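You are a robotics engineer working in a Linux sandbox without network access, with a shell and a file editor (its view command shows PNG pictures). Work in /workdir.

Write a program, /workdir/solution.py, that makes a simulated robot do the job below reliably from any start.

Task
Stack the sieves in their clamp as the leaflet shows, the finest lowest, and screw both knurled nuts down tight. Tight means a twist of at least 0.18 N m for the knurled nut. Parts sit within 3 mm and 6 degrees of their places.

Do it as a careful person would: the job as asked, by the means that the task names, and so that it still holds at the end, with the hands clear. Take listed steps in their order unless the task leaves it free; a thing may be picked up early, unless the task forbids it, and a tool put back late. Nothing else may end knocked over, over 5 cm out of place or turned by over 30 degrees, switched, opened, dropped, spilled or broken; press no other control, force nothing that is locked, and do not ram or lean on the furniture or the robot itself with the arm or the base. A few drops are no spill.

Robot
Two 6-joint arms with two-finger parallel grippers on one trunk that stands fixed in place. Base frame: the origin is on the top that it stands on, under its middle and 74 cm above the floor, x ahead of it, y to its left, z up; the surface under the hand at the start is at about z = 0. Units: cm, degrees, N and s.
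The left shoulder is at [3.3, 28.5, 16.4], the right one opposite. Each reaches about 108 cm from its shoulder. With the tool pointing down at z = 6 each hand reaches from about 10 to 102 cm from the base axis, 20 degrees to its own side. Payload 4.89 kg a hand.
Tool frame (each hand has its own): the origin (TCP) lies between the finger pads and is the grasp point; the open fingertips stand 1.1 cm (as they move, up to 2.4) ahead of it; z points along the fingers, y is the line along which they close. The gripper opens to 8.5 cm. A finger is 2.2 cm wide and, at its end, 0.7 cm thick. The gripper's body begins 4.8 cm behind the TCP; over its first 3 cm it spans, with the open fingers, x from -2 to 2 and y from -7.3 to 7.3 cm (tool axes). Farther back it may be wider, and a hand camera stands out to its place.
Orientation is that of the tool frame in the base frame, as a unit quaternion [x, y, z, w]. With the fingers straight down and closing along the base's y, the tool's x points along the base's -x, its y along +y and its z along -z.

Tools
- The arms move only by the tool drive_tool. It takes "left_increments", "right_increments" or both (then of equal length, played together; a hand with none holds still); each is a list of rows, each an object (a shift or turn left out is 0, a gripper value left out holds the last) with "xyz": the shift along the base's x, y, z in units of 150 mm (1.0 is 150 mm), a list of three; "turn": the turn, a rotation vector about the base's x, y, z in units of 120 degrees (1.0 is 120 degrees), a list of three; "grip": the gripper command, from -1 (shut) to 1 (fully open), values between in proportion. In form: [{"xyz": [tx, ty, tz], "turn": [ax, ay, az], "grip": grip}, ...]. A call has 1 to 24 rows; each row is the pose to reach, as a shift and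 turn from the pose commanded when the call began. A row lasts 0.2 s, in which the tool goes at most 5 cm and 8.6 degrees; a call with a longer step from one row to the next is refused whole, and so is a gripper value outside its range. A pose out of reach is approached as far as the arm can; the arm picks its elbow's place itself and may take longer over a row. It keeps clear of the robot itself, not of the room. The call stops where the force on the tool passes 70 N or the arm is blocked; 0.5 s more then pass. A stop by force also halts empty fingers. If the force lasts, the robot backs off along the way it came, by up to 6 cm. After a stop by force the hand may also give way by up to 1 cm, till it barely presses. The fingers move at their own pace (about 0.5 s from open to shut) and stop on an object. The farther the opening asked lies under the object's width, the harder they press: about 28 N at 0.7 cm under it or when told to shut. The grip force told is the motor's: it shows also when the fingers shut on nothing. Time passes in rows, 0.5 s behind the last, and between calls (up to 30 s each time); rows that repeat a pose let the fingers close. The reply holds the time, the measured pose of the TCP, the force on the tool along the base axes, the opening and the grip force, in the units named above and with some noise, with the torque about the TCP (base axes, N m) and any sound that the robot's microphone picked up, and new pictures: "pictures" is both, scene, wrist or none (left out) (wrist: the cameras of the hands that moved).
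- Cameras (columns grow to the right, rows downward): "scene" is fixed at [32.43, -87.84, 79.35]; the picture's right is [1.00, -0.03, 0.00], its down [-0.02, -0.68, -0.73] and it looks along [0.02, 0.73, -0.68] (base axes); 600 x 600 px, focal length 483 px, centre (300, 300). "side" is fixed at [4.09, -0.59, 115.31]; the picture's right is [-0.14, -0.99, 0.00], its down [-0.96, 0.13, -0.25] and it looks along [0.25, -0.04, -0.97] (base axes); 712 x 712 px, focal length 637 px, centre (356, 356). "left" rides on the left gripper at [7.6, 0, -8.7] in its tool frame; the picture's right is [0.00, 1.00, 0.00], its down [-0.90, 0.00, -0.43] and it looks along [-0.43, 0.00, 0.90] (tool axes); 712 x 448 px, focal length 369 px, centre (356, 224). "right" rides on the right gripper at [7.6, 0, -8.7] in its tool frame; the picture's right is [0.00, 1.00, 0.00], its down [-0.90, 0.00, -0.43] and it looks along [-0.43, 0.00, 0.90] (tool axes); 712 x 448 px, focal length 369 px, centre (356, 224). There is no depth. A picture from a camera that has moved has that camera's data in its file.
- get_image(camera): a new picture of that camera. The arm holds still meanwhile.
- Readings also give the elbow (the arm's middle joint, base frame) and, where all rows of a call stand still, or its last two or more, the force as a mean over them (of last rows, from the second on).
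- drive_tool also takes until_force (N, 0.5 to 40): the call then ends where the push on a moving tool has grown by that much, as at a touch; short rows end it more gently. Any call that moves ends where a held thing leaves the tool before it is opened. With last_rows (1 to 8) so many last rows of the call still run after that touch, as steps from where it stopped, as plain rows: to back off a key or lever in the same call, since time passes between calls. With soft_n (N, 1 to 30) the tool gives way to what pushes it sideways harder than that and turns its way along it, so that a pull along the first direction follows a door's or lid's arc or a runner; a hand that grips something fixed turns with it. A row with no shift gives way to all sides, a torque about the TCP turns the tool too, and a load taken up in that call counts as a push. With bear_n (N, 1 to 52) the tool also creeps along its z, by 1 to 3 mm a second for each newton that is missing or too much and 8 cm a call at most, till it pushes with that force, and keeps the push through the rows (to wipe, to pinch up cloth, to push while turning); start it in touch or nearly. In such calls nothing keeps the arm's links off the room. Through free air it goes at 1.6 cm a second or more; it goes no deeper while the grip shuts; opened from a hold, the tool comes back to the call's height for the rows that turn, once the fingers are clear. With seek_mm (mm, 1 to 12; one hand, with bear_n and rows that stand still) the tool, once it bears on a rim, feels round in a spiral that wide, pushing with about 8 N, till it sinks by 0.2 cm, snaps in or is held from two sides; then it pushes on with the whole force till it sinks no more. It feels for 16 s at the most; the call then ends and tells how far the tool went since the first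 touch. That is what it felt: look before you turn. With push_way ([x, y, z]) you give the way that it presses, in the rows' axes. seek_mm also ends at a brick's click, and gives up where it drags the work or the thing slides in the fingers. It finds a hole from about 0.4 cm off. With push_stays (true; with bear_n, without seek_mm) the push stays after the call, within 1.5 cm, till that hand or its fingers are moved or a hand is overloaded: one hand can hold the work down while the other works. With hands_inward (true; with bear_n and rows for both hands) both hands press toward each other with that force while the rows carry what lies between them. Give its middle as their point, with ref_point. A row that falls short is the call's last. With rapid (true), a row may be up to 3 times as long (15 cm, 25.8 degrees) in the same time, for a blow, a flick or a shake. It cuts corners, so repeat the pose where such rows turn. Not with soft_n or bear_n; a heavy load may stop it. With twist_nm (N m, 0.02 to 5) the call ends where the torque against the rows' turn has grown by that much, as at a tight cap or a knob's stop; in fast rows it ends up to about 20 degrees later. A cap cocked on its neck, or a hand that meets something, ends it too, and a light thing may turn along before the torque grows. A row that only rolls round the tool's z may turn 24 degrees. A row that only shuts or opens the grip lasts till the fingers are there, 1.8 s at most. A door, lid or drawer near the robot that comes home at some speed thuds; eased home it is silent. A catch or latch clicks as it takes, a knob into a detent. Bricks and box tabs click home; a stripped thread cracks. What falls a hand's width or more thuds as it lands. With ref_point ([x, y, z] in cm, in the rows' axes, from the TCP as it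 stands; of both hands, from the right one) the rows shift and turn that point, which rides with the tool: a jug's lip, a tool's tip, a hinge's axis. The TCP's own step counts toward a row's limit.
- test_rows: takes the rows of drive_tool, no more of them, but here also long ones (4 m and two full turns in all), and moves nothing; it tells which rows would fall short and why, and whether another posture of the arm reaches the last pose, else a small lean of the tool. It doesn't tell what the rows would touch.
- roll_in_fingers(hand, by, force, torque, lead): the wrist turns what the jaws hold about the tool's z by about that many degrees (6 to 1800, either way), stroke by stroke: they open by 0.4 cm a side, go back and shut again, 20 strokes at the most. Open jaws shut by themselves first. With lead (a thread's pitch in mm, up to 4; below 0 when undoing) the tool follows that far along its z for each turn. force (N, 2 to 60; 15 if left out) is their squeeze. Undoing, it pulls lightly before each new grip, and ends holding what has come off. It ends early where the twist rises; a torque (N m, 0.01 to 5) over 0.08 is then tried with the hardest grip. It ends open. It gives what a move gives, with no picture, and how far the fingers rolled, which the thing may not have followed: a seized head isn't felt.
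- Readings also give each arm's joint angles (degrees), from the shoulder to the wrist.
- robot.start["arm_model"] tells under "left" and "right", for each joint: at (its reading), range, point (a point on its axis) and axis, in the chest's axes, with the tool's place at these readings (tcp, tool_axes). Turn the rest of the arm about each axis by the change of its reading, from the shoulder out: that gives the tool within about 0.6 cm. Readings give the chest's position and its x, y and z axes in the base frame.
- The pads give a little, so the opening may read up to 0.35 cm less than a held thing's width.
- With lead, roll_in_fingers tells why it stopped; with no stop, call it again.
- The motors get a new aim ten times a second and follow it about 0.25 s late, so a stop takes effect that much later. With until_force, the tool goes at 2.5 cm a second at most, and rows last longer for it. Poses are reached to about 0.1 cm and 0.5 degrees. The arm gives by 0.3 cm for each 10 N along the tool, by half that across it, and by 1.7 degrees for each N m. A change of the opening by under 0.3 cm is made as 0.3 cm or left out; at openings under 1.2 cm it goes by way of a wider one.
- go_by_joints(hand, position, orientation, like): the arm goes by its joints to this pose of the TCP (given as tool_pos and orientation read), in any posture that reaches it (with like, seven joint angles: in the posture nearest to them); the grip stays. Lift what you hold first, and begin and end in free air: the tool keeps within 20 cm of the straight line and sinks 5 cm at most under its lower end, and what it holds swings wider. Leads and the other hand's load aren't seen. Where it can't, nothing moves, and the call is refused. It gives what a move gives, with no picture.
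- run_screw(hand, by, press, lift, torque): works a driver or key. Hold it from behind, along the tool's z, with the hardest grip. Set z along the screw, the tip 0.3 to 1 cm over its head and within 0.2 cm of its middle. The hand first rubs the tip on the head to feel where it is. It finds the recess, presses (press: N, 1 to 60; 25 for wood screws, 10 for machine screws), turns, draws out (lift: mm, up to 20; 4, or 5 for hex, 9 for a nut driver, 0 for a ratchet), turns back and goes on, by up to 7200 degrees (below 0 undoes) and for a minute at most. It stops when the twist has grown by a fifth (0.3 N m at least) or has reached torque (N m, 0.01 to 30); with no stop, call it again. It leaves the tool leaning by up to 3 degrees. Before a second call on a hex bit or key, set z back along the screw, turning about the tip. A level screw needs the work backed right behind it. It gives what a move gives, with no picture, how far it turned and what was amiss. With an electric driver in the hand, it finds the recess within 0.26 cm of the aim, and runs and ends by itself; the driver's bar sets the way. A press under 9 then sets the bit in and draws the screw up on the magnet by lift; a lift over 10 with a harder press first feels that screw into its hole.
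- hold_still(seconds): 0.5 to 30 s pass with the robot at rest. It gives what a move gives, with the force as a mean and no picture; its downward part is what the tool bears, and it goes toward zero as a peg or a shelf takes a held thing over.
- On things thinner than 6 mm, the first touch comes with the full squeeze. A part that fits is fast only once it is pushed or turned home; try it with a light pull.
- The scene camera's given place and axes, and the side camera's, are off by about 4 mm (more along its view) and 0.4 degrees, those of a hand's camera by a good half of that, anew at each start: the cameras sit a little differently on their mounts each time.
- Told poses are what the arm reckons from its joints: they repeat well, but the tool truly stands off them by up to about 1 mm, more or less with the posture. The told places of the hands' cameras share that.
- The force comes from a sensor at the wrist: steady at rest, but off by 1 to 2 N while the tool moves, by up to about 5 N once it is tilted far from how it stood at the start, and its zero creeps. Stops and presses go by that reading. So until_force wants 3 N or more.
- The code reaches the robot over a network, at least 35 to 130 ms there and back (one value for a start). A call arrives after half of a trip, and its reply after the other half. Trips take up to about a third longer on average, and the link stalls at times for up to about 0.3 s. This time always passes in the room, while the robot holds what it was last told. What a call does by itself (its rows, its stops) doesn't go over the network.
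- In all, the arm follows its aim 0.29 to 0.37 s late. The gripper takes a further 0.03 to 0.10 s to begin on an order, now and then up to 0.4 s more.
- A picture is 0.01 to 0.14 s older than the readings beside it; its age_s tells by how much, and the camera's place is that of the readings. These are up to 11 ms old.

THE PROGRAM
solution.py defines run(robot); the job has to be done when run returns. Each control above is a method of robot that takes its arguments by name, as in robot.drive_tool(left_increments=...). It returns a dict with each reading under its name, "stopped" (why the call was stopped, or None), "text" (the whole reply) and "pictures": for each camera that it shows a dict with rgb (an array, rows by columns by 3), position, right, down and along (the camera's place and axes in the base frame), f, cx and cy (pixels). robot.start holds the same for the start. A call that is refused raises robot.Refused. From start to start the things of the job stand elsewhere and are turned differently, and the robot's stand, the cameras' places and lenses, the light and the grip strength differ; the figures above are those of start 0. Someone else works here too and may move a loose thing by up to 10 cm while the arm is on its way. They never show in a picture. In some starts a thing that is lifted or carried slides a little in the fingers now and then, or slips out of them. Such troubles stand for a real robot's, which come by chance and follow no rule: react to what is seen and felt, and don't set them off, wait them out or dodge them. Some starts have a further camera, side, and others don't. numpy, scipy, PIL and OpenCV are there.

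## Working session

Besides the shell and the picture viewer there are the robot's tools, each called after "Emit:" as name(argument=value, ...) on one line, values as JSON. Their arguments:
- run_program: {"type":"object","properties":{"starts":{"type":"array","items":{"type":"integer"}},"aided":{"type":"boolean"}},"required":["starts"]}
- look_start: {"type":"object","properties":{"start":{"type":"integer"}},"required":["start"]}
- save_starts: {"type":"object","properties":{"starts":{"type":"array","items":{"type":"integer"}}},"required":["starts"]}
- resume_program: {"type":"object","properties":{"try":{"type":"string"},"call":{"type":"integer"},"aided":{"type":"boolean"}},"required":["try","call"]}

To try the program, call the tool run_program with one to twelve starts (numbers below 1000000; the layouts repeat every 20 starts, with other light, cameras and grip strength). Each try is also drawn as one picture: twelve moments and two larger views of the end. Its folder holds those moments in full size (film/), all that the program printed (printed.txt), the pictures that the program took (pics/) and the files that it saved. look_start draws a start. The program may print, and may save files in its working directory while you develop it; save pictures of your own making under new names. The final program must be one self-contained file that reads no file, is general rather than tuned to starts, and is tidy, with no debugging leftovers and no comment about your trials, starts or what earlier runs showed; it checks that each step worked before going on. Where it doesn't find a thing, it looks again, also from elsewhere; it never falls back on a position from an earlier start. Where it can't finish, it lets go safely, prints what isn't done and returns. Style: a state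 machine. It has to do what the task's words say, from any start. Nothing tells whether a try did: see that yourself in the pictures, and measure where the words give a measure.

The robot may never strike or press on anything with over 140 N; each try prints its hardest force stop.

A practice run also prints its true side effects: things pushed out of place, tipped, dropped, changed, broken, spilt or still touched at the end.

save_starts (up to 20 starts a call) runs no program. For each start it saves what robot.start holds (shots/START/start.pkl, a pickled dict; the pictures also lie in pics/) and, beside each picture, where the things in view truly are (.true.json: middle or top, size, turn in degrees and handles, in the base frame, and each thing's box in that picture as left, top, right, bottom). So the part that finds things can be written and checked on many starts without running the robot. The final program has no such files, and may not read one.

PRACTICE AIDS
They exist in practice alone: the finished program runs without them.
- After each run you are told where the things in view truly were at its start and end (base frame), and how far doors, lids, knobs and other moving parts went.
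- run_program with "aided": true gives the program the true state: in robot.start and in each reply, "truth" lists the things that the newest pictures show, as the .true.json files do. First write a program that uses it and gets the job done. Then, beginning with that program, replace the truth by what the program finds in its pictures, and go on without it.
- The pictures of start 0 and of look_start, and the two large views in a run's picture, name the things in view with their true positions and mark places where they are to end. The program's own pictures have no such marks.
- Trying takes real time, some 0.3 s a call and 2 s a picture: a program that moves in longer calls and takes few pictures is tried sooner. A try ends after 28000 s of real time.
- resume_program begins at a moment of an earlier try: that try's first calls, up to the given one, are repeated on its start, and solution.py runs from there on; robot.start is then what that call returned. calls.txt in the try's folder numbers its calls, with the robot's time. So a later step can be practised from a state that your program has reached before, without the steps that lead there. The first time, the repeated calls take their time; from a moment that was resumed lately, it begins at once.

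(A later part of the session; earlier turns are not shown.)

```bash
cd /workdir; cat > truth.py <<'E'
import json,glob,pickle
def truth(s):
    T={}
    for f in glob.glob(f'/workdir/shots/{s}/pics/*.true.json'):
        for t in json.load(open(f))['things']:
            T[(t['name'],tuple(t['centre']))]=t
    return list(T.values())
def start(s): return pickle.load(open(f'/workdir/shots/{s}/start.pkl','rb'))
E
python3 -c "
from truth import *
for s in range(20):
    d=start(s)
    print('---',s,list(d['pictures']),d['left_tool_pos'],d['right_tool_pos'],d['chest position'], d['left_orientation'], d['right_orientation'])
    for c in ('scene','side'):
        if c in d['pictures']:
            p=d['pictures'][c]; print('   ',c,p['position'],p['along'],p['f'],p['rgb'].shape)
    for t in truth(s): print('   ',t['name'],t['centre'],t['size'],t['yaw'],t['tilt'], {k:v for k,v in t.items() if k not in ('name','centre','size','yaw','tilt','box','foot_top_z')} or '')
"
```

```text
--- 0 ['scene', 'right', 'left', 'side'] [52.78, 19.11, 36.6] [65.06, -47.02, 31.15] [0.01, -0.02, 16.39] [0.0, 1.0, 0.0, 0.0] [0.001, 1.0, 0.0, 0.0]
    scene [ 32.43 -87.84  79.35] [ 0.0212  0.7332 -0.6797] 483.0 (600, 600, 3)
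    side [  4.09  -0.59 115.31] [ 0.25   -0.035  -0.9676] 637.0 (712, 712, 3)
    sieve clamp [27.6, -8.9, 11.9] [19.0, 10.0, 23.8] -93.0 0 
    collecting pan [17.1, 2.0, 1.3] [5.6, 5.6, 2.6] -95.0 0 
    purple sieve [33.7, -36.5, 1.3] [5.6, 5.6, 2.6] -120.0 0 
    blue sieve [24.0, 28.6, 1.3] [5.6, 5.6, 2.6] -85.0 0 
    teal sieve [18.3, -46.0, 1.3] [5.6, 5.6, 2.6] -78.0 0 
    green sieve [24.6, 17.1, 1.3] [5.6, 5.6, 2.6] -99.0 0 
    yellow sieve [18.8, -24.6, 1.3] [5.6, 5.6, 2.6] -112.0 0 
    orange sieve [37.8, 15.5, 1.3] [5.6, 5.6, 2.6] -101.0 0 
    red sieve [18.0, -33.9, 1.3] [5.6, 5.6, 2.6] -55.0 0 
    sieve lid [16.0, 12.1, 1.2] [5.6, 5.6, 2.4] -116.0 0 
    clamp bar [43.8, -0.3, 0.7] [17.0, 2.6, 1.4] -116.0 0 
    thick washer [23.3, 7.5, 0.5] [2.2, 2.1, 1.0] -118.0 0 
    thick washer [44.1, -22.0, 0.5] [2.2, 2.1, 1.0] -81.0 0 
    knurled nut [38.4, -20.8, 0.8] [2.9, 2.9, 1.6] 178.0 0 
    knurled nut [44.5, -32.1, 0.8] [2.9, 2.9, 1.6] 159.0 0 
    leaflet [64.8, -13.4, 13.3] [42.0, 19.3, 26.5] -91.0 0 
--- 1 ['scene', 'right', 'left', 'side'] [49.08, 37.15, 26.22] [55.85, -5.32, 33.46] [0.0, -0.0, 16.4] [0.0, 1.0, 0.0, 0.0] [0.001, 1.0, 0.001, -0.001]
    scene [ 19.31 -72.    61.03] [ 0.1844  0.8063 -0.562 ] 676.4 (600, 600, 3)
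    side [ -6.9   -4.55 101.4 ] [ 0.3458  0.1428 -0.9274] 780.8 (712, 712, 3)
    sieve clamp [26.7, 0.6, 11.9] [19.0, 10.0, 23.8] -107.0 0 
    collecting pan [21.0, 15.9, 1.3] [5.6, 5.6, 2.6] -81.0 0 
    purple sieve [37.1, -26.2, 1.3] [5.6, 5.6, 2.6] -101.0 0 
    blue sieve [39.0, 37.0, 1.3] [5.6, 5.6, 2.6] -108.0 0 
    teal sieve [14.1, -24.4, 1.3] [5.6, 5.6, 2.6] -125.0 0 
    green sieve [24.2, 25.4, 1.3] [5.6, 5.6, 2.6] -94.0 0 
    yellow sieve [27.0, -16.0, 1.3] [5.6, 5.6, 2.6] -80.0 0 
    orange sieve [34.1, 23.2, 1.3] [5.6, 5.6, 2.6] -83.0 0 
    red sieve [28.8, -26.3, 1.3] [5.6, 5.6, 2.6] -81.0 0 
    sieve lid [15.4, 27.1, 1.2] [5.6, 5.6, 2.4] -56.0 0 
    clamp bar [41.7, 12.1, 0.7] [17.0, 2.6, 1.4] -84.0 0 
    thick washer [27.7, 17.8, 0.5] [2.2, 2.1, 1.0] -87.0 0 
    thick washer [38.7, -12.4, 0.5] [2.2, 2.1, 1.0] -70.0 0 
    knurled nut [40.9, -18.9, 0.8] [2.9, 2.9, 1.6] 156.0 0 
    knurled nut [47.7, -17.8, 0.8] [2.9, 2.9, 1.6] 170.0 0 
    leaflet [59.4, 7.9, 13.3] [42.0, 19.3, 26.5] -79.0 0 
--- 2 ['scene', 'right', 'left', 'side'] [54.06, 15.05, 26.55] [53.09, -27.12, 29.65] [-0.0, -0.01, 16.41] [0.0, 1.0, 0.0, 0.0] [-0.002, 1.0, -0.003, 0.003]
    scene [ 15.61 -77.59  72.73] [ 0.0911  0.6743 -0.7329] 545.2 (600, 600, 3)
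    side [  2.11  -0.23 105.67] [ 0.2445 -0.0125 -0.9696] 737.1 (712, 712, 3)
    sieve clamp [24.6, -9.7, 11.9] [19.0, 10.0, 23.8] -115.0 0 
    collecting pan [18.1, 6.9, 1.3] [5.6, 5.6, 2.6] -89.0 0 
    purple sieve [44.3, -26.2, 1.3] [5.6, 5.6, 2.6] -140.0 0 
    blue sieve [42.4, 17.6, 1.3] [5.6, 5.6, 2.6] -99.0 0 
    teal sieve [37.8, -41.1, 1.3] [5.6, 5.6, 2.6] -88.0 0 
    green sieve [19.4, 15.8, 1.3] [5.6, 5.6, 2.6] -72.0 0 
    yellow sieve [18.3, -26.0, 1.3] [5.6, 5.6, 2.6] -94.0 0 
    orange sieve [30.9, 14.8, 1.3] [5.6, 5.6, 2.6] -99.0 0 
    red sieve [25.5, -35.8, 1.3] [5.6, 5.6, 2.6] -64.0 0 
    sieve lid [20.1, 27.9, 1.2] [5.6, 5.6, 2.4] -87.0 0 
    clamp bar [43.3, -3.3, 0.7] [17.0, 2.6, 1.4] -125.0 0 
    thick washer [28.3, 5.3, 0.5] [2.2, 2.1, 1.0] -82.0 0 
    thick washer [28.8, -27.4, 0.5] [2.2, 2.1, 1.0] -101.0 0 
    knurled nut [42.7, -18.7, 0.8] [2.9, 2.9, 1.6] 141.0 0 
    knurled nut [46.1, -36.8, 0.8] [2.9, 2.9, 1.6] -168.0 0 
    leaflet [62.8, -16.3, 13.3] [42.0, 19.3, 26.5] -87.0 0 
--- 3 ['scene', 'right', 'left', 'side'] [55.77, 6.18, 28.75] [51.01, -49.64, 34.55] [-0.01, 0.01, 16.38] [-0.001, 1.0, 0.0, 0.0] [0.0, 1.0, 0.0, 0.0]
    scene [23.92 96.35 83.79] [-0.0297 -0.782  -0.6226] 708.1 (600, 600, 3)
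    side [-10.49 -90.38  66.3 ] [ 0.3839  0.7344 -0.5598] 560.5 (712, 712, 3)
    sieve clamp [26.5, -14.5, 11.9] [19.0, 10.0, 23.8] -126.0 0 
    collecting pan [21.4, 1.1, 1.3] [5.6, 5.6, 2.6] -78.0 0 
    purple sieve [39.3, -39.7, 1.3] [5.6, 5.6, 2.6] -96.0 0 
    blue sieve [36.1, 22.0, 1.3] [5.6, 5.6, 2.6] -103.0 0 
    teal sieve [35.2, -52.8, 1.3] [5.6, 5.6, 2.6] -68.0 0 
    green sieve [22.1, 13.5, 1.3] [5.6, 5.6, 2.6] -102.0 0 
    yellow sieve [24.2, -30.7, 1.3] [5.6, 5.6, 2.6] -68.0 0 
    orange sieve [35.1, 8.9, 1.3] [5.6, 5.6, 2.6] -92.0 0 
    red sieve [29.7, -41.3, 1.3] [5.6, 5.6, 2.6] -99.0 0 
    sieve lid [13.3, 19.6, 1.2] [5.6, 5.6, 2.4] -129.0 0 
    clamp bar [43.2, 3.6, 0.7] [17.0, 2.6, 1.4] -96.0 0 
    thick washer [29.0, -0.9, 0.5] [2.2, 2.1, 1.0] -77.0 0 
    thick washer [35.3, -30.2, 0.5] [2.2, 2.1, 1.0] -65.0 0 
    knurled nut [42.0, -29.2, 0.8] [2.9, 2.9, 1.6] 177.0 0 
    knurled nut [52.3, -33.1, 0.8] [2.9, 2.9, 1.6] -164.0 0 
    leaflet [61.9, -5.5, 13.3] [42.0, 19.3, 26.5] -90.0 0 
--- 4 ['scene', 'right', 'left', 'side'] [64.85, 40.96, 31.03] [55.88, -5.05, 33.49] [0.0, 0.01, 16.4] [0.001, 1.0, -0.001, 0.0] [0.0, 1.0, 0.001, 0.0]
    scene [ 48.91  94.65 115.49] [-0.2135 -0.6171 -0.7573] 824.2 (600, 600, 3)
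    side [  5.1   -0.82 117.88] [ 0.2685  0.0578 -0.9616] 713.2 (712, 712, 3)
    sieve clamp [24.5, 0.6, 11.9] [19.0, 10.0, 23.8] -94.0 0 
    collecting pan [36.5, 8.3, 1.3] [5.6, 5.6, 2.6] -86.0 0 
    purple sieve [39.7, -24.6, 1.3] [5.6, 5.6, 2.6] -112.0 0 
    blue sieve [28.7, 33.7, 1.3] [5.6, 5.6, 2.6] -111.0 0 
    teal sieve [37.0, -35.7, 1.3] [5.6, 5.6, 2.6] -65.0 0 
    green sieve [12.6, 19.0, 1.3] [5.6, 5.6, 2.6] -67.0 0 
    yellow sieve [24.1, -16.9, 1.3] [5.6, 5.6, 2.6] -91.0 0 
    orange sieve [23.6, 23.8, 1.3] [5.6, 5.6, 2.6] -102.0 0 
    red sieve [17.2, -27.8, 1.3] [5.6, 5.6, 2.6] -86.0 0 
    sieve lid [14.8, 29.4, 1.2] [5.6, 5.6, 2.4] -108.0 0 
    clamp bar [44.5, 14.3, 0.7] [17.0, 2.6, 1.4] -83.0 0 
    thick washer [23.0, 16.1, 0.5] [2.2, 2.1, 1.0] -109.0 0 
    thick washer [40.5, -7.3, 0.5] [2.2, 2.1, 1.0] -118.0 0 
    knurled nut [47.5, -12.3, 0.8] [2.9, 2.9, 1.6] -165.0 0 
    knurled nut [39.5, -16.8, 0.8] [2.9, 2.9, 1.6] -168.0 0 
    leaflet [63.1, 3.6, 13.3] [42.0, 19.3, 26.5] -89.0 0 
--- 5 ['scene', 'right', 'left', 'side'] [64.08, 39.89, 29.51] [54.0, -15.28, 28.15] [-0.0, 0.01, 16.4] [0.0, 1.0, 0.0, 0.0] [0.001, 1.0, 0.0, 0.0]
    scene [ 34.13 -84.32  71.24] [-0.1249  0.7531 -0.646 ] 602.0 (600, 600, 3)
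    side [ -18.38 -141.53  110.35] [ 0.2336  0.8016 -0.5504] 978.1 (712, 712, 3)
    sieve clamp [28.4, -1.4, 11.9] [19.0, 10.0, 23.8] -94.0 0 
    collecting pan [14.7, 15.3, 1.3] [5.6, 5.6, 2.6] -110.0 0 
    purple sieve [33.3, -29.9, 1.3] [5.6, 5.6, 2.6] -89.0 0 
    blue sieve [34.8, 35.0, 1.3] [5.6, 5.6, 2.6] -113.0 0 
    teal sieve [24.4, -35.1, 1.3] [5.6, 5.6, 2.6] -69.0 0 
    green sieve [24.7, 29.0, 1.3] [5.6, 5.6, 2.6] -80.0 0 
    yellow sieve [15.3, -16.4, 1.3] [5.6, 5.6, 2.6] -76.0 0 
    orange sieve [33.2, 25.7, 1.3] [5.6, 5.6, 2.6] -70.0 0 
    red sieve [16.0, -24.4, 1.3] [5.6, 5.6, 2.6] -87.0 0 
    sieve lid [14.7, 24.3, 1.2] [5.6, 5.6, 2.4] -79.0 0 
    clamp bar [39.6, 12.3, 0.7] [17.0, 2.6, 1.4] -90.0 0 
    thick washer [26.0, 17.3, 0.5] [2.2, 2.1, 1.0] -102.0 0 
    thick washer [30.7, -18.8, 0.5] [2.2, 2.1, 1.0] -55.0 0 
    knurled nut [37.8, -9.2, 0.8] [2.9, 2.9, 1.6] -179.0 0 
    knurled nut [49.7, -17.2, 0.8] [2.9, 2.9, 1.6] 179.0 0 
    leaflet [58.9, 9.9, 13.3] [42.0, 19.3, 26.5] -80.0 0 
--- 6 ['scene', 'right', 'left', 'side'] [58.7, 12.46, 27.96] [54.96, -25.76, 28.43] [-0.02, 0.01, 16.42] [0.001, 1.0, 0.0, 0.0] [0.001, 1.0, 0.0, 0.0]
    scene [ 20.85 -86.29  73.72] [ 0.013   0.7017 -0.7123] 548.3 (600, 600, 3)
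    side [ -2.71   8.25 107.02] [ 0.2601 -0.0904 -0.9613] 644.4 (712, 712, 3)
    sieve clamp [26.8, -10.8, 11.9] [19.0, 10.0, 23.8] -96.0 0 
    collecting pan [19.3, 5.8, 1.3] [5.6, 5.6, 2.6] -118.0 0 
    purple sieve [41.3, -35.9, 1.3] [5.6, 5.6, 2.6] -140.0 0 
    blue sieve [39.2, 27.3, 1.3] [5.6, 5.6, 2.6] -102.0 0 
    teal sieve [31.0, -48.7, 1.3] [5.6, 5.6, 2.6] -92.0 0 
    green sieve [23.6, 15.0, 1.3] [5.6, 5.6, 2.6] -99.0 0 
    yellow sieve [12.0, -17.1, 1.3] [5.6, 5.6, 2.6] -51.0 0 
    orange sieve [33.8, 12.2, 1.3] [5.6, 5.6, 2.6] -100.0 0 
    red sieve [13.9, -27.9, 1.3] [5.6, 5.6, 2.6] -75.0 0 
    sieve lid [14.0, 20.2, 1.2] [5.6, 5.6, 2.4] -96.0 0 
    clamp bar [42.5, 6.8, 0.7] [17.0, 2.6, 1.4] -76.0 0 
    thick washer [38.2, -7.6, 0.5] [2.2, 2.1, 1.0] -123.0 0 
    thick washer [28.6, -26.7, 0.5] [2.2, 2.1, 1.0] -123.0 0 
    knurled nut [42.4, -20.5, 0.8] [2.9, 2.9, 1.6] 159.0 0 
    knurled nut [48.3, -27.0, 0.8] [2.9, 2.9, 1.6] 163.0 0 
    leaflet [60.7, 0.1, 13.3] [42.0, 19.3, 26.5] -86.0 0 
--- 7 ['scene', 'right', 'left', 'side'] [61.85, 21.91, 28.52] [62.4, -45.42, 31.28] [-0.01, -0.0, 16.4] [0.001, 1.0, 0.0, 0.0] [0.002, 1.0, 0.0, 0.001]
    scene [ 22.56 -86.11  77.56] [ 0.1127  0.7161 -0.6888] 473.6 (600, 600, 3)
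    side [  7.76   4.86 110.56] [ 0.2457 -0.0921 -0.965 ] 591.2 (712, 712, 3)
    sieve clamp [27.4, -9.9, 11.9] [19.0, 10.0, 23.8] -80.0 0 
    collecting pan [15.3, 1.8, 1.3] [5.6, 5.6, 2.6] -64.0 0 
    purple sieve [40.2, -36.8, 1.3] [5.6, 5.6, 2.6] -120.0 0 
    blue sieve [33.1, 25.3, 1.3] [5.6, 5.6, 2.6] -79.0 0 
    teal sieve [31.9, -48.6, 1.3] [5.6, 5.6, 2.6] -94.0 0 
    green sieve [24.6, 7.8, 1.3] [5.6, 5.6, 2.6] -102.0 0 
    yellow sieve [17.7, -25.7, 1.3] [5.6, 5.6, 2.6] -51.0 0 
    orange sieve [32.7, 14.7, 1.3] [5.6, 5.6, 2.6] -81.0 0 
    red sieve [27.9, -38.0, 1.3] [5.6, 5.6, 2.6] -67.0 0 
    sieve lid [23.7, 22.3, 1.2] [5.6, 5.6, 2.4] -85.0 0 
    clamp bar [43.5, 14.0, 0.7] [17.0, 2.6, 1.4] -110.0 0 
    thick washer [37.2, -0.6, 0.5] [2.2, 2.1, 1.0] -105.0 0 
    thick washer [33.6, -26.7, 0.5] [2.2, 2.1, 1.0] -83.0 0 
    knurled nut [45.9, -25.8, 0.8] [2.9, 2.9, 1.6] -171.0 0 
    knurled nut [38.8, -25.4, 0.8] [2.9, 2.9, 1.6] 172.0 0 
    leaflet [63.0, 1.9, 13.3] [42.0, 19.3, 26.5] -98.0 0 
--- 8 ['scene', 'right', 'left', 'side'] [46.94, -7.2, 26.26] [31.41, -78.65, 33.56] [0.01, 0.01, 16.39] [0.001, 1.0, 0.0, 0.001] [0.0, 1.0, 0.0, 0.0]
    scene [55.16 49.29 70.21] [-0.3337 -0.5678 -0.7525] 582.9 (600, 600, 3)
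    side [  4.36   1.86 112.64] [ 0.1006 -0.1006 -0.9898] 725.3 (712, 712, 3)
    sieve clamp [31.0, -20.5, 11.9] [19.0, 10.0, 23.8] -96.0 0 
    collecting pan [12.8, -8.9, 1.3] [5.6, 5.6, 2.6] -61.0 0 
    purple sieve [34.2, -44.4, 1.3] [5.6, 5.6, 2.6] -103.0 0 
    blue sieve [33.0, 17.2, 1.3] [5.6, 5.6, 2.6] -107.0 0 
    teal sieve [19.5, -54.9, 1.3] [5.6, 5.6, 2.6] -123.0 0 
    green sieve [22.5, 5.8, 1.3] [5.6, 5.6, 2.6] -108.0 0 
    yellow sieve [11.8, -30.6, 1.3] [5.6, 5.6, 2.6] -99.0 0 
    orange sieve [32.7, 5.4, 1.3] [5.6, 5.6, 2.6] -51.0 0 
    red sieve [19.3, -42.4, 1.3] [5.6, 5.6, 2.6] -92.0 0 
    sieve lid [12.0, 10.1, 1.2] [5.6, 5.6, 2.4] -107.0 0 
    clamp bar [42.9, 4.6, 0.7] [17.0, 2.6, 1.4] -97.0 0 
    thick washer [45.5, -8.6, 0.5] [2.2, 2.1, 1.0] -111.0 0 
    thick washer [21.4, -34.6, 0.5] [2.2, 2.1, 1.0] -75.0 0 
    knurled nut [48.2, -36.0, 0.8] [2.9, 2.9, 1.6] -161.0 0 
    knurled nut [43.5, -47.9, 0.8] [2.9, 2.9, 1.6] -151.0 0 
    leaflet [61.9, -10.4, 13.3] [42.0, 19.3, 26.5] -97.0 0 
--- 9 ['scene', 'right', 'left', 'side'] [54.17, 14.61, 29.8] [51.03, -23.24, 34.07] [0.01, 0.01, 16.39] [0.0, 1.0, 0.0, 0.0] [0.0, 1.0, 0.0, 0.0]
    scene [ 11.2  -83.43  62.16] [ 0.1068  0.8097 -0.5771] 525.5 (600, 600, 3)
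    side [ 11.34 -20.98 105.81] [ 0.0978  0.2227 -0.97  ] 654.9 (712, 712, 3)
    sieve clamp [27.7, -10.0, 11.9] [19.0, 10.0, 23.8] -106.0 0 
    collecting pan [24.9, 5.1, 1.3] [5.6, 5.6, 2.6] -83.0 0 
    purple sieve [33.4, -32.7, 1.3] [5.6, 5.6, 2.6] -96.0 0 
    blue sieve [30.2, 27.8, 1.3] [5.6, 5.6, 2.6] -100.0 0 
    teal sieve [35.0, -41.9, 1.3] [5.6, 5.6, 2.6] -95.0 0 
    green sieve [11.0, 6.8, 1.3] [5.6, 5.6, 2.6] -126.0 0 
    yellow sieve [12.6, -17.8, 1.3] [5.6, 5.6, 2.6] -95.0 0 
    orange sieve [22.9, 17.1, 1.3] [5.6, 5.6, 2.6] -100.0 0 
    red sieve [18.2, -29.6, 1.3] [5.6, 5.6, 2.6] -87.0 0 
    sieve lid [13.9, 18.9, 1.2] [5.6, 5.6, 2.4] -106.0 0 
    clamp bar [44.2, 14.3, 0.7] [17.0, 2.6, 1.4] -96.0 0 
    thick washer [45.3, -5.9, 0.5] [2.2, 2.1, 1.0] -108.0 0 
    thick washer [26.2, -26.3, 0.5] [2.2, 2.1, 1.0] -88.0 0 
    knurled nut [41.7, -25.1, 0.8] [2.9, 2.9, 1.6] 167.0 0 
    knurled nut [43.1, -37.7, 0.8] [2.9, 2.9, 1.6] -162.0 0 
    leaflet [61.6, -4.0, 13.3] [42.0, 19.3, 26.5] -86.0 0 
--- 10 ['scene', 'right', 'left', 'side'] [47.18, -5.52, 27.51] [31.76, -75.01, 26.88] [0.01, -0.0, 16.4] [0.0, 1.0, 0.0, 0.0] [-0.001, 1.0, 0.0, 0.0]
    scene [ 53.27 -83.58  91.84] [-0.2723  0.5919 -0.7586] 689.7 (600, 600, 3)
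    side [-0.91 64.37 40.83] [ 0.3974 -0.8551 -0.333 ] 900.0 (712, 712, 3)
    sieve clamp [28.6, -19.5, 11.9] [19.0, 10.0, 23.8] -71.0 0 
    collecting pan [27.4, -3.9, 1.3] [5.6, 5.6, 2.6] -86.0 0 
    purple sieve [33.9, -49.1, 1.3] [5.6, 5.6, 2.6] -109.0 0 
    blue sieve [29.2, 18.6, 1.3] [5.6, 5.6, 2.6] -98.0 0 
    teal sieve [14.9, -54.3, 1.3] [5.6, 5.6, 2.6] -102.0 0 
    green sieve [15.8, 5.3, 1.3] [5.6, 5.6, 2.6] -81.0 0 
    yellow sieve [21.0, -34.5, 1.3] [5.6, 5.6, 2.6] -90.0 0 
    orange sieve [34.3, 6.5, 1.3] [5.6, 5.6, 2.6] -86.0 0 
    red sieve [18.7, -44.4, 1.3] [5.6, 5.6, 2.6] -68.0 0 
    sieve lid [20.8, 15.0, 1.2] [5.6, 5.6, 2.4] -112.0 0 
    clamp bar [44.0, 1.4, 0.7] [17.0, 2.6, 1.4] -93.0 0 
    thick washer [40.9, -14.6, 0.5] [2.2, 2.1, 1.0] -72.0 0 
    thick washer [36.6, -35.0, 0.5] [2.2, 2.1, 1.0] -101.0 0 
    knurled nut [41.3, -34.3, 0.8] [2.9, 2.9, 1.6] 176.0 0 
    knurled nut [43.6, -47.9, 0.8] [2.9, 2.9, 1.6] 161.0 0 
    leaflet [61.5, -17.6, 13.3] [42.0, 19.3, 26.5] -93.0 0 
--- 11 ['scene', 'right', 'left', 'side'] [52.8, 41.3, 32.87] [55.43, -8.88, 29.93] [0.01, -0.0, 16.4] [0.001, 1.0, 0.0, 0.0] [0.001, 1.0, 0.001, 0.0]
    scene [  3.57   4.24 113.21] [ 0.2004  0.0192 -0.9795] 606.4 (600, 600, 3)
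    side [ 59.16  20.77 142.95] [-0.2708 -0.0969 -0.9578] 978.1 (712, 712, 3)
    sieve clamp [25.9, 1.1, 11.9] [19.0, 10.0, 23.8] -107.0 0 
    collecting pan [21.9, 17.7, 1.3] [5.6, 5.6, 2.6] -89.0 0 
    purple sieve [39.9, -24.8, 1.3] [5.6, 5.6, 2.6] -130.0 0 
    blue sieve [32.4, 35.5, 1.3] [5.6, 5.6, 2.6] -106.0 0 
    teal sieve [14.7, -27.0, 1.3] [5.6, 5.6, 2.6] -80.0 0 
    green sieve [12.4, 16.5, 1.3] [5.6, 5.6, 2.6] -108.0 0 
    yellow sieve [23.8, -15.8, 1.3] [5.6, 5.6, 2.6] -63.0 0 
    orange sieve [34.2, 24.8, 1.3] [5.6, 5.6, 2.6] -76.0 0 
    red sieve [23.7, -28.6, 1.3] [5.6, 5.6, 2.6] -55.0 0 
    sieve lid [11.2, 25.7, 1.2] [5.6, 5.6, 2.4] -59.0 0 
    clamp bar [45.3, 21.7, 0.7] [17.0, 2.6, 1.4] -82.0 0 
    thick washer [38.5, 4.9, 0.5] [2.2, 2.1, 1.0] -69.0 0 
    thick washer [43.7, -11.5, 0.5] [2.2, 2.1, 1.0] -71.0 0 
    knurled nut [38.6, -13.9, 0.8] [2.9, 2.9, 1.6] 159.0 0 
    knurled nut [47.2, -22.8, 0.8] [2.9, 2.9, 1.6] 163.0 0 
    leaflet [61.2, 10.5, 13.3] [42.0, 19.3, 26.5] -89.0 0 
--- 12 ['scene', 'right', 'left', 'side'] [49.23, 35.95, 30.66] [55.36, -9.09, 34.37] [0.0, -0.0, 16.4] [-0.001, 1.0, -0.001, 0.0] [0.0, 1.0, 0.001, 0.0]
    scene [ 44.92 -65.89  78.79] [-0.2569  0.5785 -0.7742] 599.0 (600, 600, 3)
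    side [-5.0000e-02  2.2300e+00  1.0784e+02] [ 0.2351  0.0271 -0.9716] 673.8 (712, 712, 3)
    sieve clamp [26.0, 0.1, 11.9] [19.0, 10.0, 23.8] -89.0 0 
    collecting pan [15.5, 16.2, 1.3] [5.6, 5.6, 2.6] -110.0 0 
    purple sieve [34.7, -25.2, 1.3] [5.6, 5.6, 2.6] -142.0 0 
    blue sieve [35.5, 35.0, 1.3] [5.6, 5.6, 2.6] -83.0 0 
    teal sieve [29.0, -35.4, 1.3] [5.6, 5.6, 2.6] -100.0 0 
    green sieve [24.6, 24.7, 1.3] [5.6, 5.6, 2.6] -95.0 0 
    yellow sieve [13.9, -15.6, 1.3] [5.6, 5.6, 2.6] -65.0 0 
    orange sieve [34.6, 24.8, 1.3] [5.6, 5.6, 2.6] -102.0 0 
    red sieve [21.5, -24.9, 1.3] [5.6, 5.6, 2.6] -82.0 0 
    sieve lid [18.1, 34.4, 1.2] [5.6, 5.6, 2.4] -100.0 0 
    clamp bar [42.1, 19.2, 0.7] [17.0, 2.6, 1.4] -85.0 0 
    thick washer [28.4, 13.2, 0.5] [2.2, 2.1, 1.0] -85.0 0 
    thick washer [30.0, -15.1, 0.5] [2.2, 2.1, 1.0] -108.0 0 
    knurled nut [37.6, -17.3, 0.8] [2.9, 2.9, 1.6] 172.0 0 
    knurled nut [43.0, -17.4, 0.8] [2.9, 2.9, 1.6] 151.0 0 
    leaflet [61.7, -6.0, 13.3] [42.0, 19.3, 26.5] -79.0 0 
--- 13 ['scene', 'right', 'left', 'side'] [59.79, 16.02, 30.04] [52.23, -34.2, 35.38] [-0.01, 0.01, 16.4] [0.001, 1.0, 0.0, -0.001] [-0.001, 1.0, 0.0, 0.0]
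    scene [  3.39 -81.78  75.95] [ 0.2543  0.65   -0.7161] 603.4 (600, 600, 3)
    side [-13.52  -8.39 105.17] [ 0.4489  0.06   -0.8915] 749.3 (712, 712, 3)
    sieve clamp [23.9, -10.5, 11.9] [19.0, 10.0, 23.8] -93.0 0 
    collecting pan [17.5, 6.4, 1.3] [5.6, 5.6, 2.6] -71.0 0 
    purple sieve [47.1, -26.9, 1.3] [5.6, 5.6, 2.6] -128.0 0 
    blue sieve [28.7, 28.5, 1.3] [5.6, 5.6, 2.6] -105.0 0 
    teal sieve [31.5, -48.4, 1.3] [5.6, 5.6, 2.6] -74.0 0 
    green sieve [24.1, 19.4, 1.3] [5.6, 5.6, 2.6] -92.0 0 
    yellow sieve [26.5, -25.9, 1.3] [5.6, 5.6, 2.6] -61.0 0 
    orange sieve [34.7, 18.0, 1.3] [5.6, 5.6, 2.6] -62.0 0 
    red sieve [32.7, -39.3, 1.3] [5.6, 5.6, 2.6] -69.0 0 
    sieve lid [13.5, 21.3, 1.2] [5.6, 5.6, 2.4] -68.0 0 
    clamp bar [39.3, -1.1, 0.7] [17.0, 2.6, 1.4] -87.0 0 
    thick washer [46.1, -7.3, 0.5] [2.2, 2.1, 1.0] -81.0 0 
    thick washer [40.6, -19.4, 0.5] [2.2, 2.1, 1.0] -100.0 0 
    knurled nut [35.9, -20.4, 0.8] [2.9, 2.9, 1.6] 153.0 0 
    knurled nut [45.8, -34.8, 0.8] [2.9, 2.9, 1.6] -174.0 0 
    leaflet [63.9, -8.9, 13.3] [42.0, 19.3, 26.5] -93.0 0 
--- 14 ['scene', 'right', 'left', 'side'] [61.18, 22.17, 27.73] [51.54, -22.16, 33.89] [-0.0, -0.0, 16.4] [0.0, 1.0, 0.0, 0.0] [0.0, 1.0, 0.0, 0.0]
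    scene [  35.27 -101.74   76.7 ] [-0.1044  0.7719 -0.6272] 664.6 (600, 600, 3)
    side [  6.67  -4.8  122.13] [ 0.1574 -0.0205 -0.9873] 771.5 (712, 712, 3)
    sieve clamp [52.7, 14.6, 2.8] [19.0, 10.0, 23.8] 131.0 102 
    collecting pan [13.5, -6.5, 1.3] [5.6, 5.6, 2.6] -55.0 0 
    purple sieve [33.5, -47.5, 1.3] [5.6, 5.6, 2.6] -134.0 0 
    blue sieve [32.8, 18.6, 1.3] [5.6, 5.6, 2.6] -122.0 0 
    teal sieve [12.8, -54.3, 1.3] [5.6, 5.6, 2.6] -103.0 0 
    green sieve [23.8, 2.4, 1.3] [5.6, 5.6, 2.6] -86.0 0 
    yellow sieve [14.0, -26.1, 1.3] [5.6, 5.6, 2.6] -107.0 0 
    orange sieve [35.3, 6.3, 1.3] [5.6, 5.6, 2.6] -50.0 0 
    red sieve [23.1, -45.1, 1.3] [5.6, 5.6, 2.6] -74.0 0 
    sieve lid [20.6, 17.7, 1.2] [5.6, 5.6, 2.4] -108.0 0 
    clamp bar [53.1, 1.3, 0.7] [17.0, 2.6, 1.4] -65.0 0 
    thick washer [31.3, -3.5, 0.5] [2.2, 2.1, 1.0] -81.0 0 
    thick washer [42.5, -25.4, 0.5] [2.2, 2.1, 1.0] -111.0 0 
    knurled nut [39.3, -37.5, 0.8] [2.9, 2.9, 1.6] -167.0 0 
    knurled nut [48.9, -43.9, 0.8] [2.9, 2.9, 1.6] -173.0 0 
    leaflet [65.3, -21.0, 13.3] [42.0, 19.3, 26.5] -99.0 0 
--- 15 ['scene', 'right', 'left', 'side'] [51.66, 41.74, 35.57] [46.58, -9.33, 36.23] [0.01, -0.0, 16.41] [0.001, 1.0, 0.0, 0.0] [0.001, 1.0, 0.0, 0.0]
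    scene [ 22.91 -83.9   71.61] [ 0.0484  0.7839 -0.619 ] 655.6 (600, 600, 3)
    side [ -2.09  -6.23 115.45] [ 0.2696  0.0959 -0.9582] 664.1 (712, 712, 3)
    sieve clamp [28.8, -0.2, 11.9] [19.0, 10.0, 23.8] -116.0 0 
    collecting pan [15.6, 15.1, 1.3] [5.6, 5.6, 2.6] -83.0 0 
    purple sieve [34.1, -27.8, 1.3] [5.6, 5.6, 2.6] -129.0 0 
    blue sieve [40.3, 36.0, 1.3] [5.6, 5.6, 2.6] -145.0 0 
    teal sieve [27.0, -37.8, 1.3] [5.6, 5.6, 2.6] -73.0 0 
    green sieve [22.0, 25.6, 1.3] [5.6, 5.6, 2.6] -87.0 0 
    yellow sieve [14.0, -8.3, 1.3] [5.6, 5.6, 2.6] -93.0 0 
    orange sieve [30.4, 24.5, 1.3] [5.6, 5.6, 2.6] -84.0 0 
    red sieve [21.8, -17.1, 1.3] [5.6, 5.6, 2.6] -31.0 0 
    sieve lid [24.2, 33.9, 1.2] [5.6, 5.6, 2.4] -123.0 0 
    clamp bar [42.7, 21.0, 0.7] [17.0, 2.6, 1.4] -92.0 0 
    thick washer [31.7, 16.0, 0.5] [2.2, 2.1, 1.0] -126.0 0 
    thick washer [35.0, -18.9, 0.5] [2.2, 2.1, 1.0] -77.0 0 
    knurled nut [42.0, -10.1, 0.8] [2.9, 2.9, 1.6] -161.0 0 
    knurled nut [42.1, -20.6, 0.8] [2.9, 2.9, 1.6] -154.0 0 
    leaflet [59.6, 6.3, 13.3] [42.0, 19.3, 26.5] -80.0 0 
--- 16 ['scene', 'right', 'left', 'side'] [56.99, 17.15, 34.48] [54.66, -41.88, 36.7] [-0.0, 0.02, 16.39] [0.0, 1.0, -0.001, 0.0] [0.0, 1.0, 0.0, 0.0]
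    scene [40.33 97.68 87.9 ] [-0.1647 -0.744  -0.6476] 757.7 (600, 600, 3)
    side [ 12.37  13.86 109.41] [ 0.1529 -0.2022 -0.9673] 503.5 (712, 712, 3)
    sieve clamp [26.3, -10.0, 11.9] [19.0, 10.0, 23.8] -76.0 0 
    collecting pan [12.4, -0.4, 1.3] [5.6, 5.6, 2.6] -71.0 0 
    purple sieve [35.5, -35.5, 1.3] [5.6, 5.6, 2.6] -129.0 0 
    blue sieve [30.3, 23.9, 1.3] [5.6, 5.6, 2.6] -87.0 0 
    teal sieve [28.2, -45.1, 1.3] [5.6, 5.6, 2.6] -94.0 0 
    green sieve [22.5, 12.2, 1.3] [5.6, 5.6, 2.6] -102.0 0 
    yellow sieve [26.2, -26.0, 1.3] [5.6, 5.6, 2.6] -87.0 0 
    orange sieve [42.5, 15.4, 1.3] [5.6, 5.6, 2.6] -67.0 0 
    red sieve [13.4, -27.6, 1.3] [5.6, 5.6, 2.6] -29.0 0 
    sieve lid [16.4, 23.2, 1.2] [5.6, 5.6, 2.4] -60.0 0 
    clamp bar [45.8, 1.4, 0.7] [17.0, 2.6, 1.4] -104.0 0 
    thick washer [34.7, 10.6, 0.5] [2.2, 2.1, 1.0] -107.0 0 
    thick washer [37.6, -26.7, 0.5] [2.2, 2.1, 1.0] -77.0 0 
    knurled nut [44.0, -22.3, 0.8] [2.9, 2.9, 1.6] -174.0 0 
    knurled nut [43.1, -32.2, 0.8] [2.9, 2.9, 1.6] 146.0 0 
    leaflet [63.6, -3.1, 13.3] [42.0, 19.3, 26.5] -95.0 0 
--- 17 ['scene', 'right', 'left', 'side'] [51.35, 55.79, 27.63] [47.46, 1.31, 31.7] [-0.01, 0.01, 16.39] [0.001, 1.0, 0.0, 0.001] [0.0, 1.0, 0.0, 0.0]
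    scene [ 40.48 -78.07  67.68] [-0.1172  0.7849 -0.6085] 645.4 (600, 600, 3)
    side [  -6.08 -143.23  103.67] [ 0.1692  0.8184 -0.5492] 978.1 (712, 712, 3)
    sieve clamp [29.0, 0.4, 11.9] [19.0, 10.0, 23.8] -110.0 0 
    collecting pan [13.9, 4.6, 1.3] [5.6, 5.6, 2.6] -95.0 0 
    purple sieve [33.3, -24.3, 1.3] [5.6, 5.6, 2.6] -120.0 0 
    blue sieve [30.6, 36.1, 1.3] [5.6, 5.6, 2.6] -97.0 0 
    teal sieve [32.2, -35.1, 1.3] [5.6, 5.6, 2.6] -104.0 0 
    green sieve [15.6, 14.5, 1.3] [5.6, 5.6, 2.6] -95.0 0 
    yellow sieve [15.2, -4.3, 1.3] [5.6, 5.6, 2.6] -80.0 0 
    orange sieve [24.1, 19.7, 1.3] [5.6, 5.6, 2.6] -89.0 0 
    red sieve [23.0, -19.4, 1.3] [5.6, 5.6, 2.6] -73.0 0 
    sieve lid [20.7, 36.8, 1.2] [5.6, 5.6, 2.4] -116.0 0 
    clamp bar [41.2, 25.3, 0.7] [17.0, 2.6, 1.4] -90.0 0 
    thick washer [33.5, 20.8, 0.5] [2.2, 2.1, 1.0] -103.0 0 
    thick washer [32.9, -14.8, 0.5] [2.2, 2.1, 1.0] -124.0 0 
    knurled nut [40.9, -10.5, 0.8] [2.9, 2.9, 1.6] 157.0 0 
    knurled nut [40.7, -25.0, 0.8] [2.9, 2.9, 1.6] -173.0 0 
    leaflet [61.1, 1.7, 13.3] [42.0, 19.3, 26.5] -81.0 0 
--- 18 ['scene', 'right', 'left', 'side'] [54.19, 14.42, 34.43] [55.38, -31.78, 35.8] [-0.0, 0.0, 16.41] [0.001, 1.0, 0.0, 0.0] [0.002, 1.0, 0.0, -0.001]
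    scene [  52.65 -117.05   91.23] [-0.2327  0.7497 -0.6196] 824.2 (600, 600, 3)
    side [  3.1   14.91 108.13] [ 0.195  -0.2009 -0.96  ] 541.9 (712, 712, 3)
    sieve clamp [28.8, -10.0, 11.9] [19.0, 10.0, 23.8] -84.0 0 
    collecting pan [15.1, -2.4, 1.3] [5.6, 5.6, 2.6] -83.0 0 
    purple sieve [35.4, -32.9, 1.3] [5.6, 5.6, 2.6] -126.0 0 
    blue sieve [45.0, 19.9, 1.3] [5.6, 5.6, 2.6] -97.0 0 
    teal sieve [25.2, -47.9, 1.3] [5.6, 5.6, 2.6] -73.0 0 
    green sieve [20.6, 9.4, 1.3] [5.6, 5.6, 2.6] -92.0 0 
    yellow sieve [13.0, -24.5, 1.3] [5.6, 5.6, 2.6] -110.0 0 
    orange sieve [30.1, 19.0, 1.3] [5.6, 5.6, 2.6] -94.0 0 
    red sieve [25.1, -29.4, 1.3] [5.6, 5.6, 2.6] -94.0 0 
    sieve lid [14.1, 19.3, 1.2] [5.6, 5.6, 2.4] -100.0 0 
    clamp bar [41.3, 3.6, 0.7] [17.0, 2.6, 1.4] -100.0 0 
    thick washer [35.0, 3.1, 0.5] [2.2, 2.1, 1.0] -84.0 0 
    thick washer [38.4, -20.2, 0.5] [2.2, 2.1, 1.0] -80.0 0 
    knurled nut [39.7, -25.8, 0.8] [2.9, 2.9, 1.6] 177.0 0 
    knurled nut [43.7, -33.5, 0.8] [2.9, 2.9, 1.6] 161.0 0 
    leaflet [60.9, -22.3, 13.3] [42.0, 19.3, 26.5] -102.0 0 
--- 19 ['scene', 'right', 'left', 'side'] [55.72, 44.55, 30.98] [54.52, -13.22, 34.2] [-0.0, -0.02, 16.39] [0.001, 1.0, 0.0, 0.0] [0.001, 1.0, 0.0, 0.0]
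    scene [ 64.46 -74.39  67.83] [-0.3868  0.7193 -0.5771] 700.3 (600, 600, 3)
    side [ -6.75  -1.96 114.23] [ 0.3351  0.1122 -0.9355] 724.0 (712, 712, 3)
    sieve clamp [23.6, -0.3, 11.9] [19.0, 10.0, 23.8] -71.0 0 
    collecting pan [25.8, 16.4, 1.3] [5.6, 5.6, 2.6] -88.0 0 
    purple sieve [33.7, -25.4, 1.3] [5.6, 5.6, 2.6] -92.0 0 
    blue sieve [40.7, 35.0, 1.3] [5.6, 5.6, 2.6] -106.0 0 
    teal sieve [26.3, -36.6, 1.3] [5.6, 5.6, 2.6] -69.0 0 
    green sieve [15.1, 19.9, 1.3] [5.6, 5.6, 2.6] -83.0 0 
    yellow sieve [22.6, -16.3, 1.3] [5.6, 5.6, 2.6] -83.0 0 
    orange sieve [24.4, 27.6, 1.3] [5.6, 5.6, 2.6] -34.0 0 
    red sieve [11.2, -24.1, 1.3] [5.6, 5.6, 2.6] -58.0 0 
    sieve lid [15.4, 32.2, 1.2] [5.6, 5.6, 2.4] -72.0 0 
    clamp bar [44.8, 11.7, 0.7] [17.0, 2.6, 1.4] -75.0 0 
    thick washer [36.5, 12.8, 0.5] [2.2, 2.1, 1.0] -121.0 0 
    thick washer [30.0, -14.7, 0.5] [2.2, 2.1, 1.0] -57.0 0 
    knurled nut [42.8, -6.2, 0.8] [2.9, 2.9, 1.6] -173.0 0 
    knurled nut [44.5, -13.2, 0.8] [2.9, 2.9, 1.6] -163.0 0 
    leaflet [65.5, -9.7, 13.3] [42.0, 19.3, 26.5] -90.0 0 
```

```bash
cd /workdir; python3 -c "
from truth import *
import numpy as np, cv2
from PIL import Image
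for cam in ('side','scene'):
  for g in range(2):
    ims=[]
    for s in range(g*10,g*10+10):
        im=start(s)['pictures'][cam]['rgb']; im=cv2.resize(im,(480,480),interpolation=cv2.INTER_AREA).copy()
        cv2.putText(im,str(s),(5,25),0,0.9,(255,0,0),2); ims.append(im)
    ims+= [ims[0]*0]*2
    Image.fromarray(np.vstack([np.hstack(ims[i*4:i*4+4]) for i in range(3)])).save(f'pics/m_{cam}{g}.png')
"
```

```text
(no output)
```

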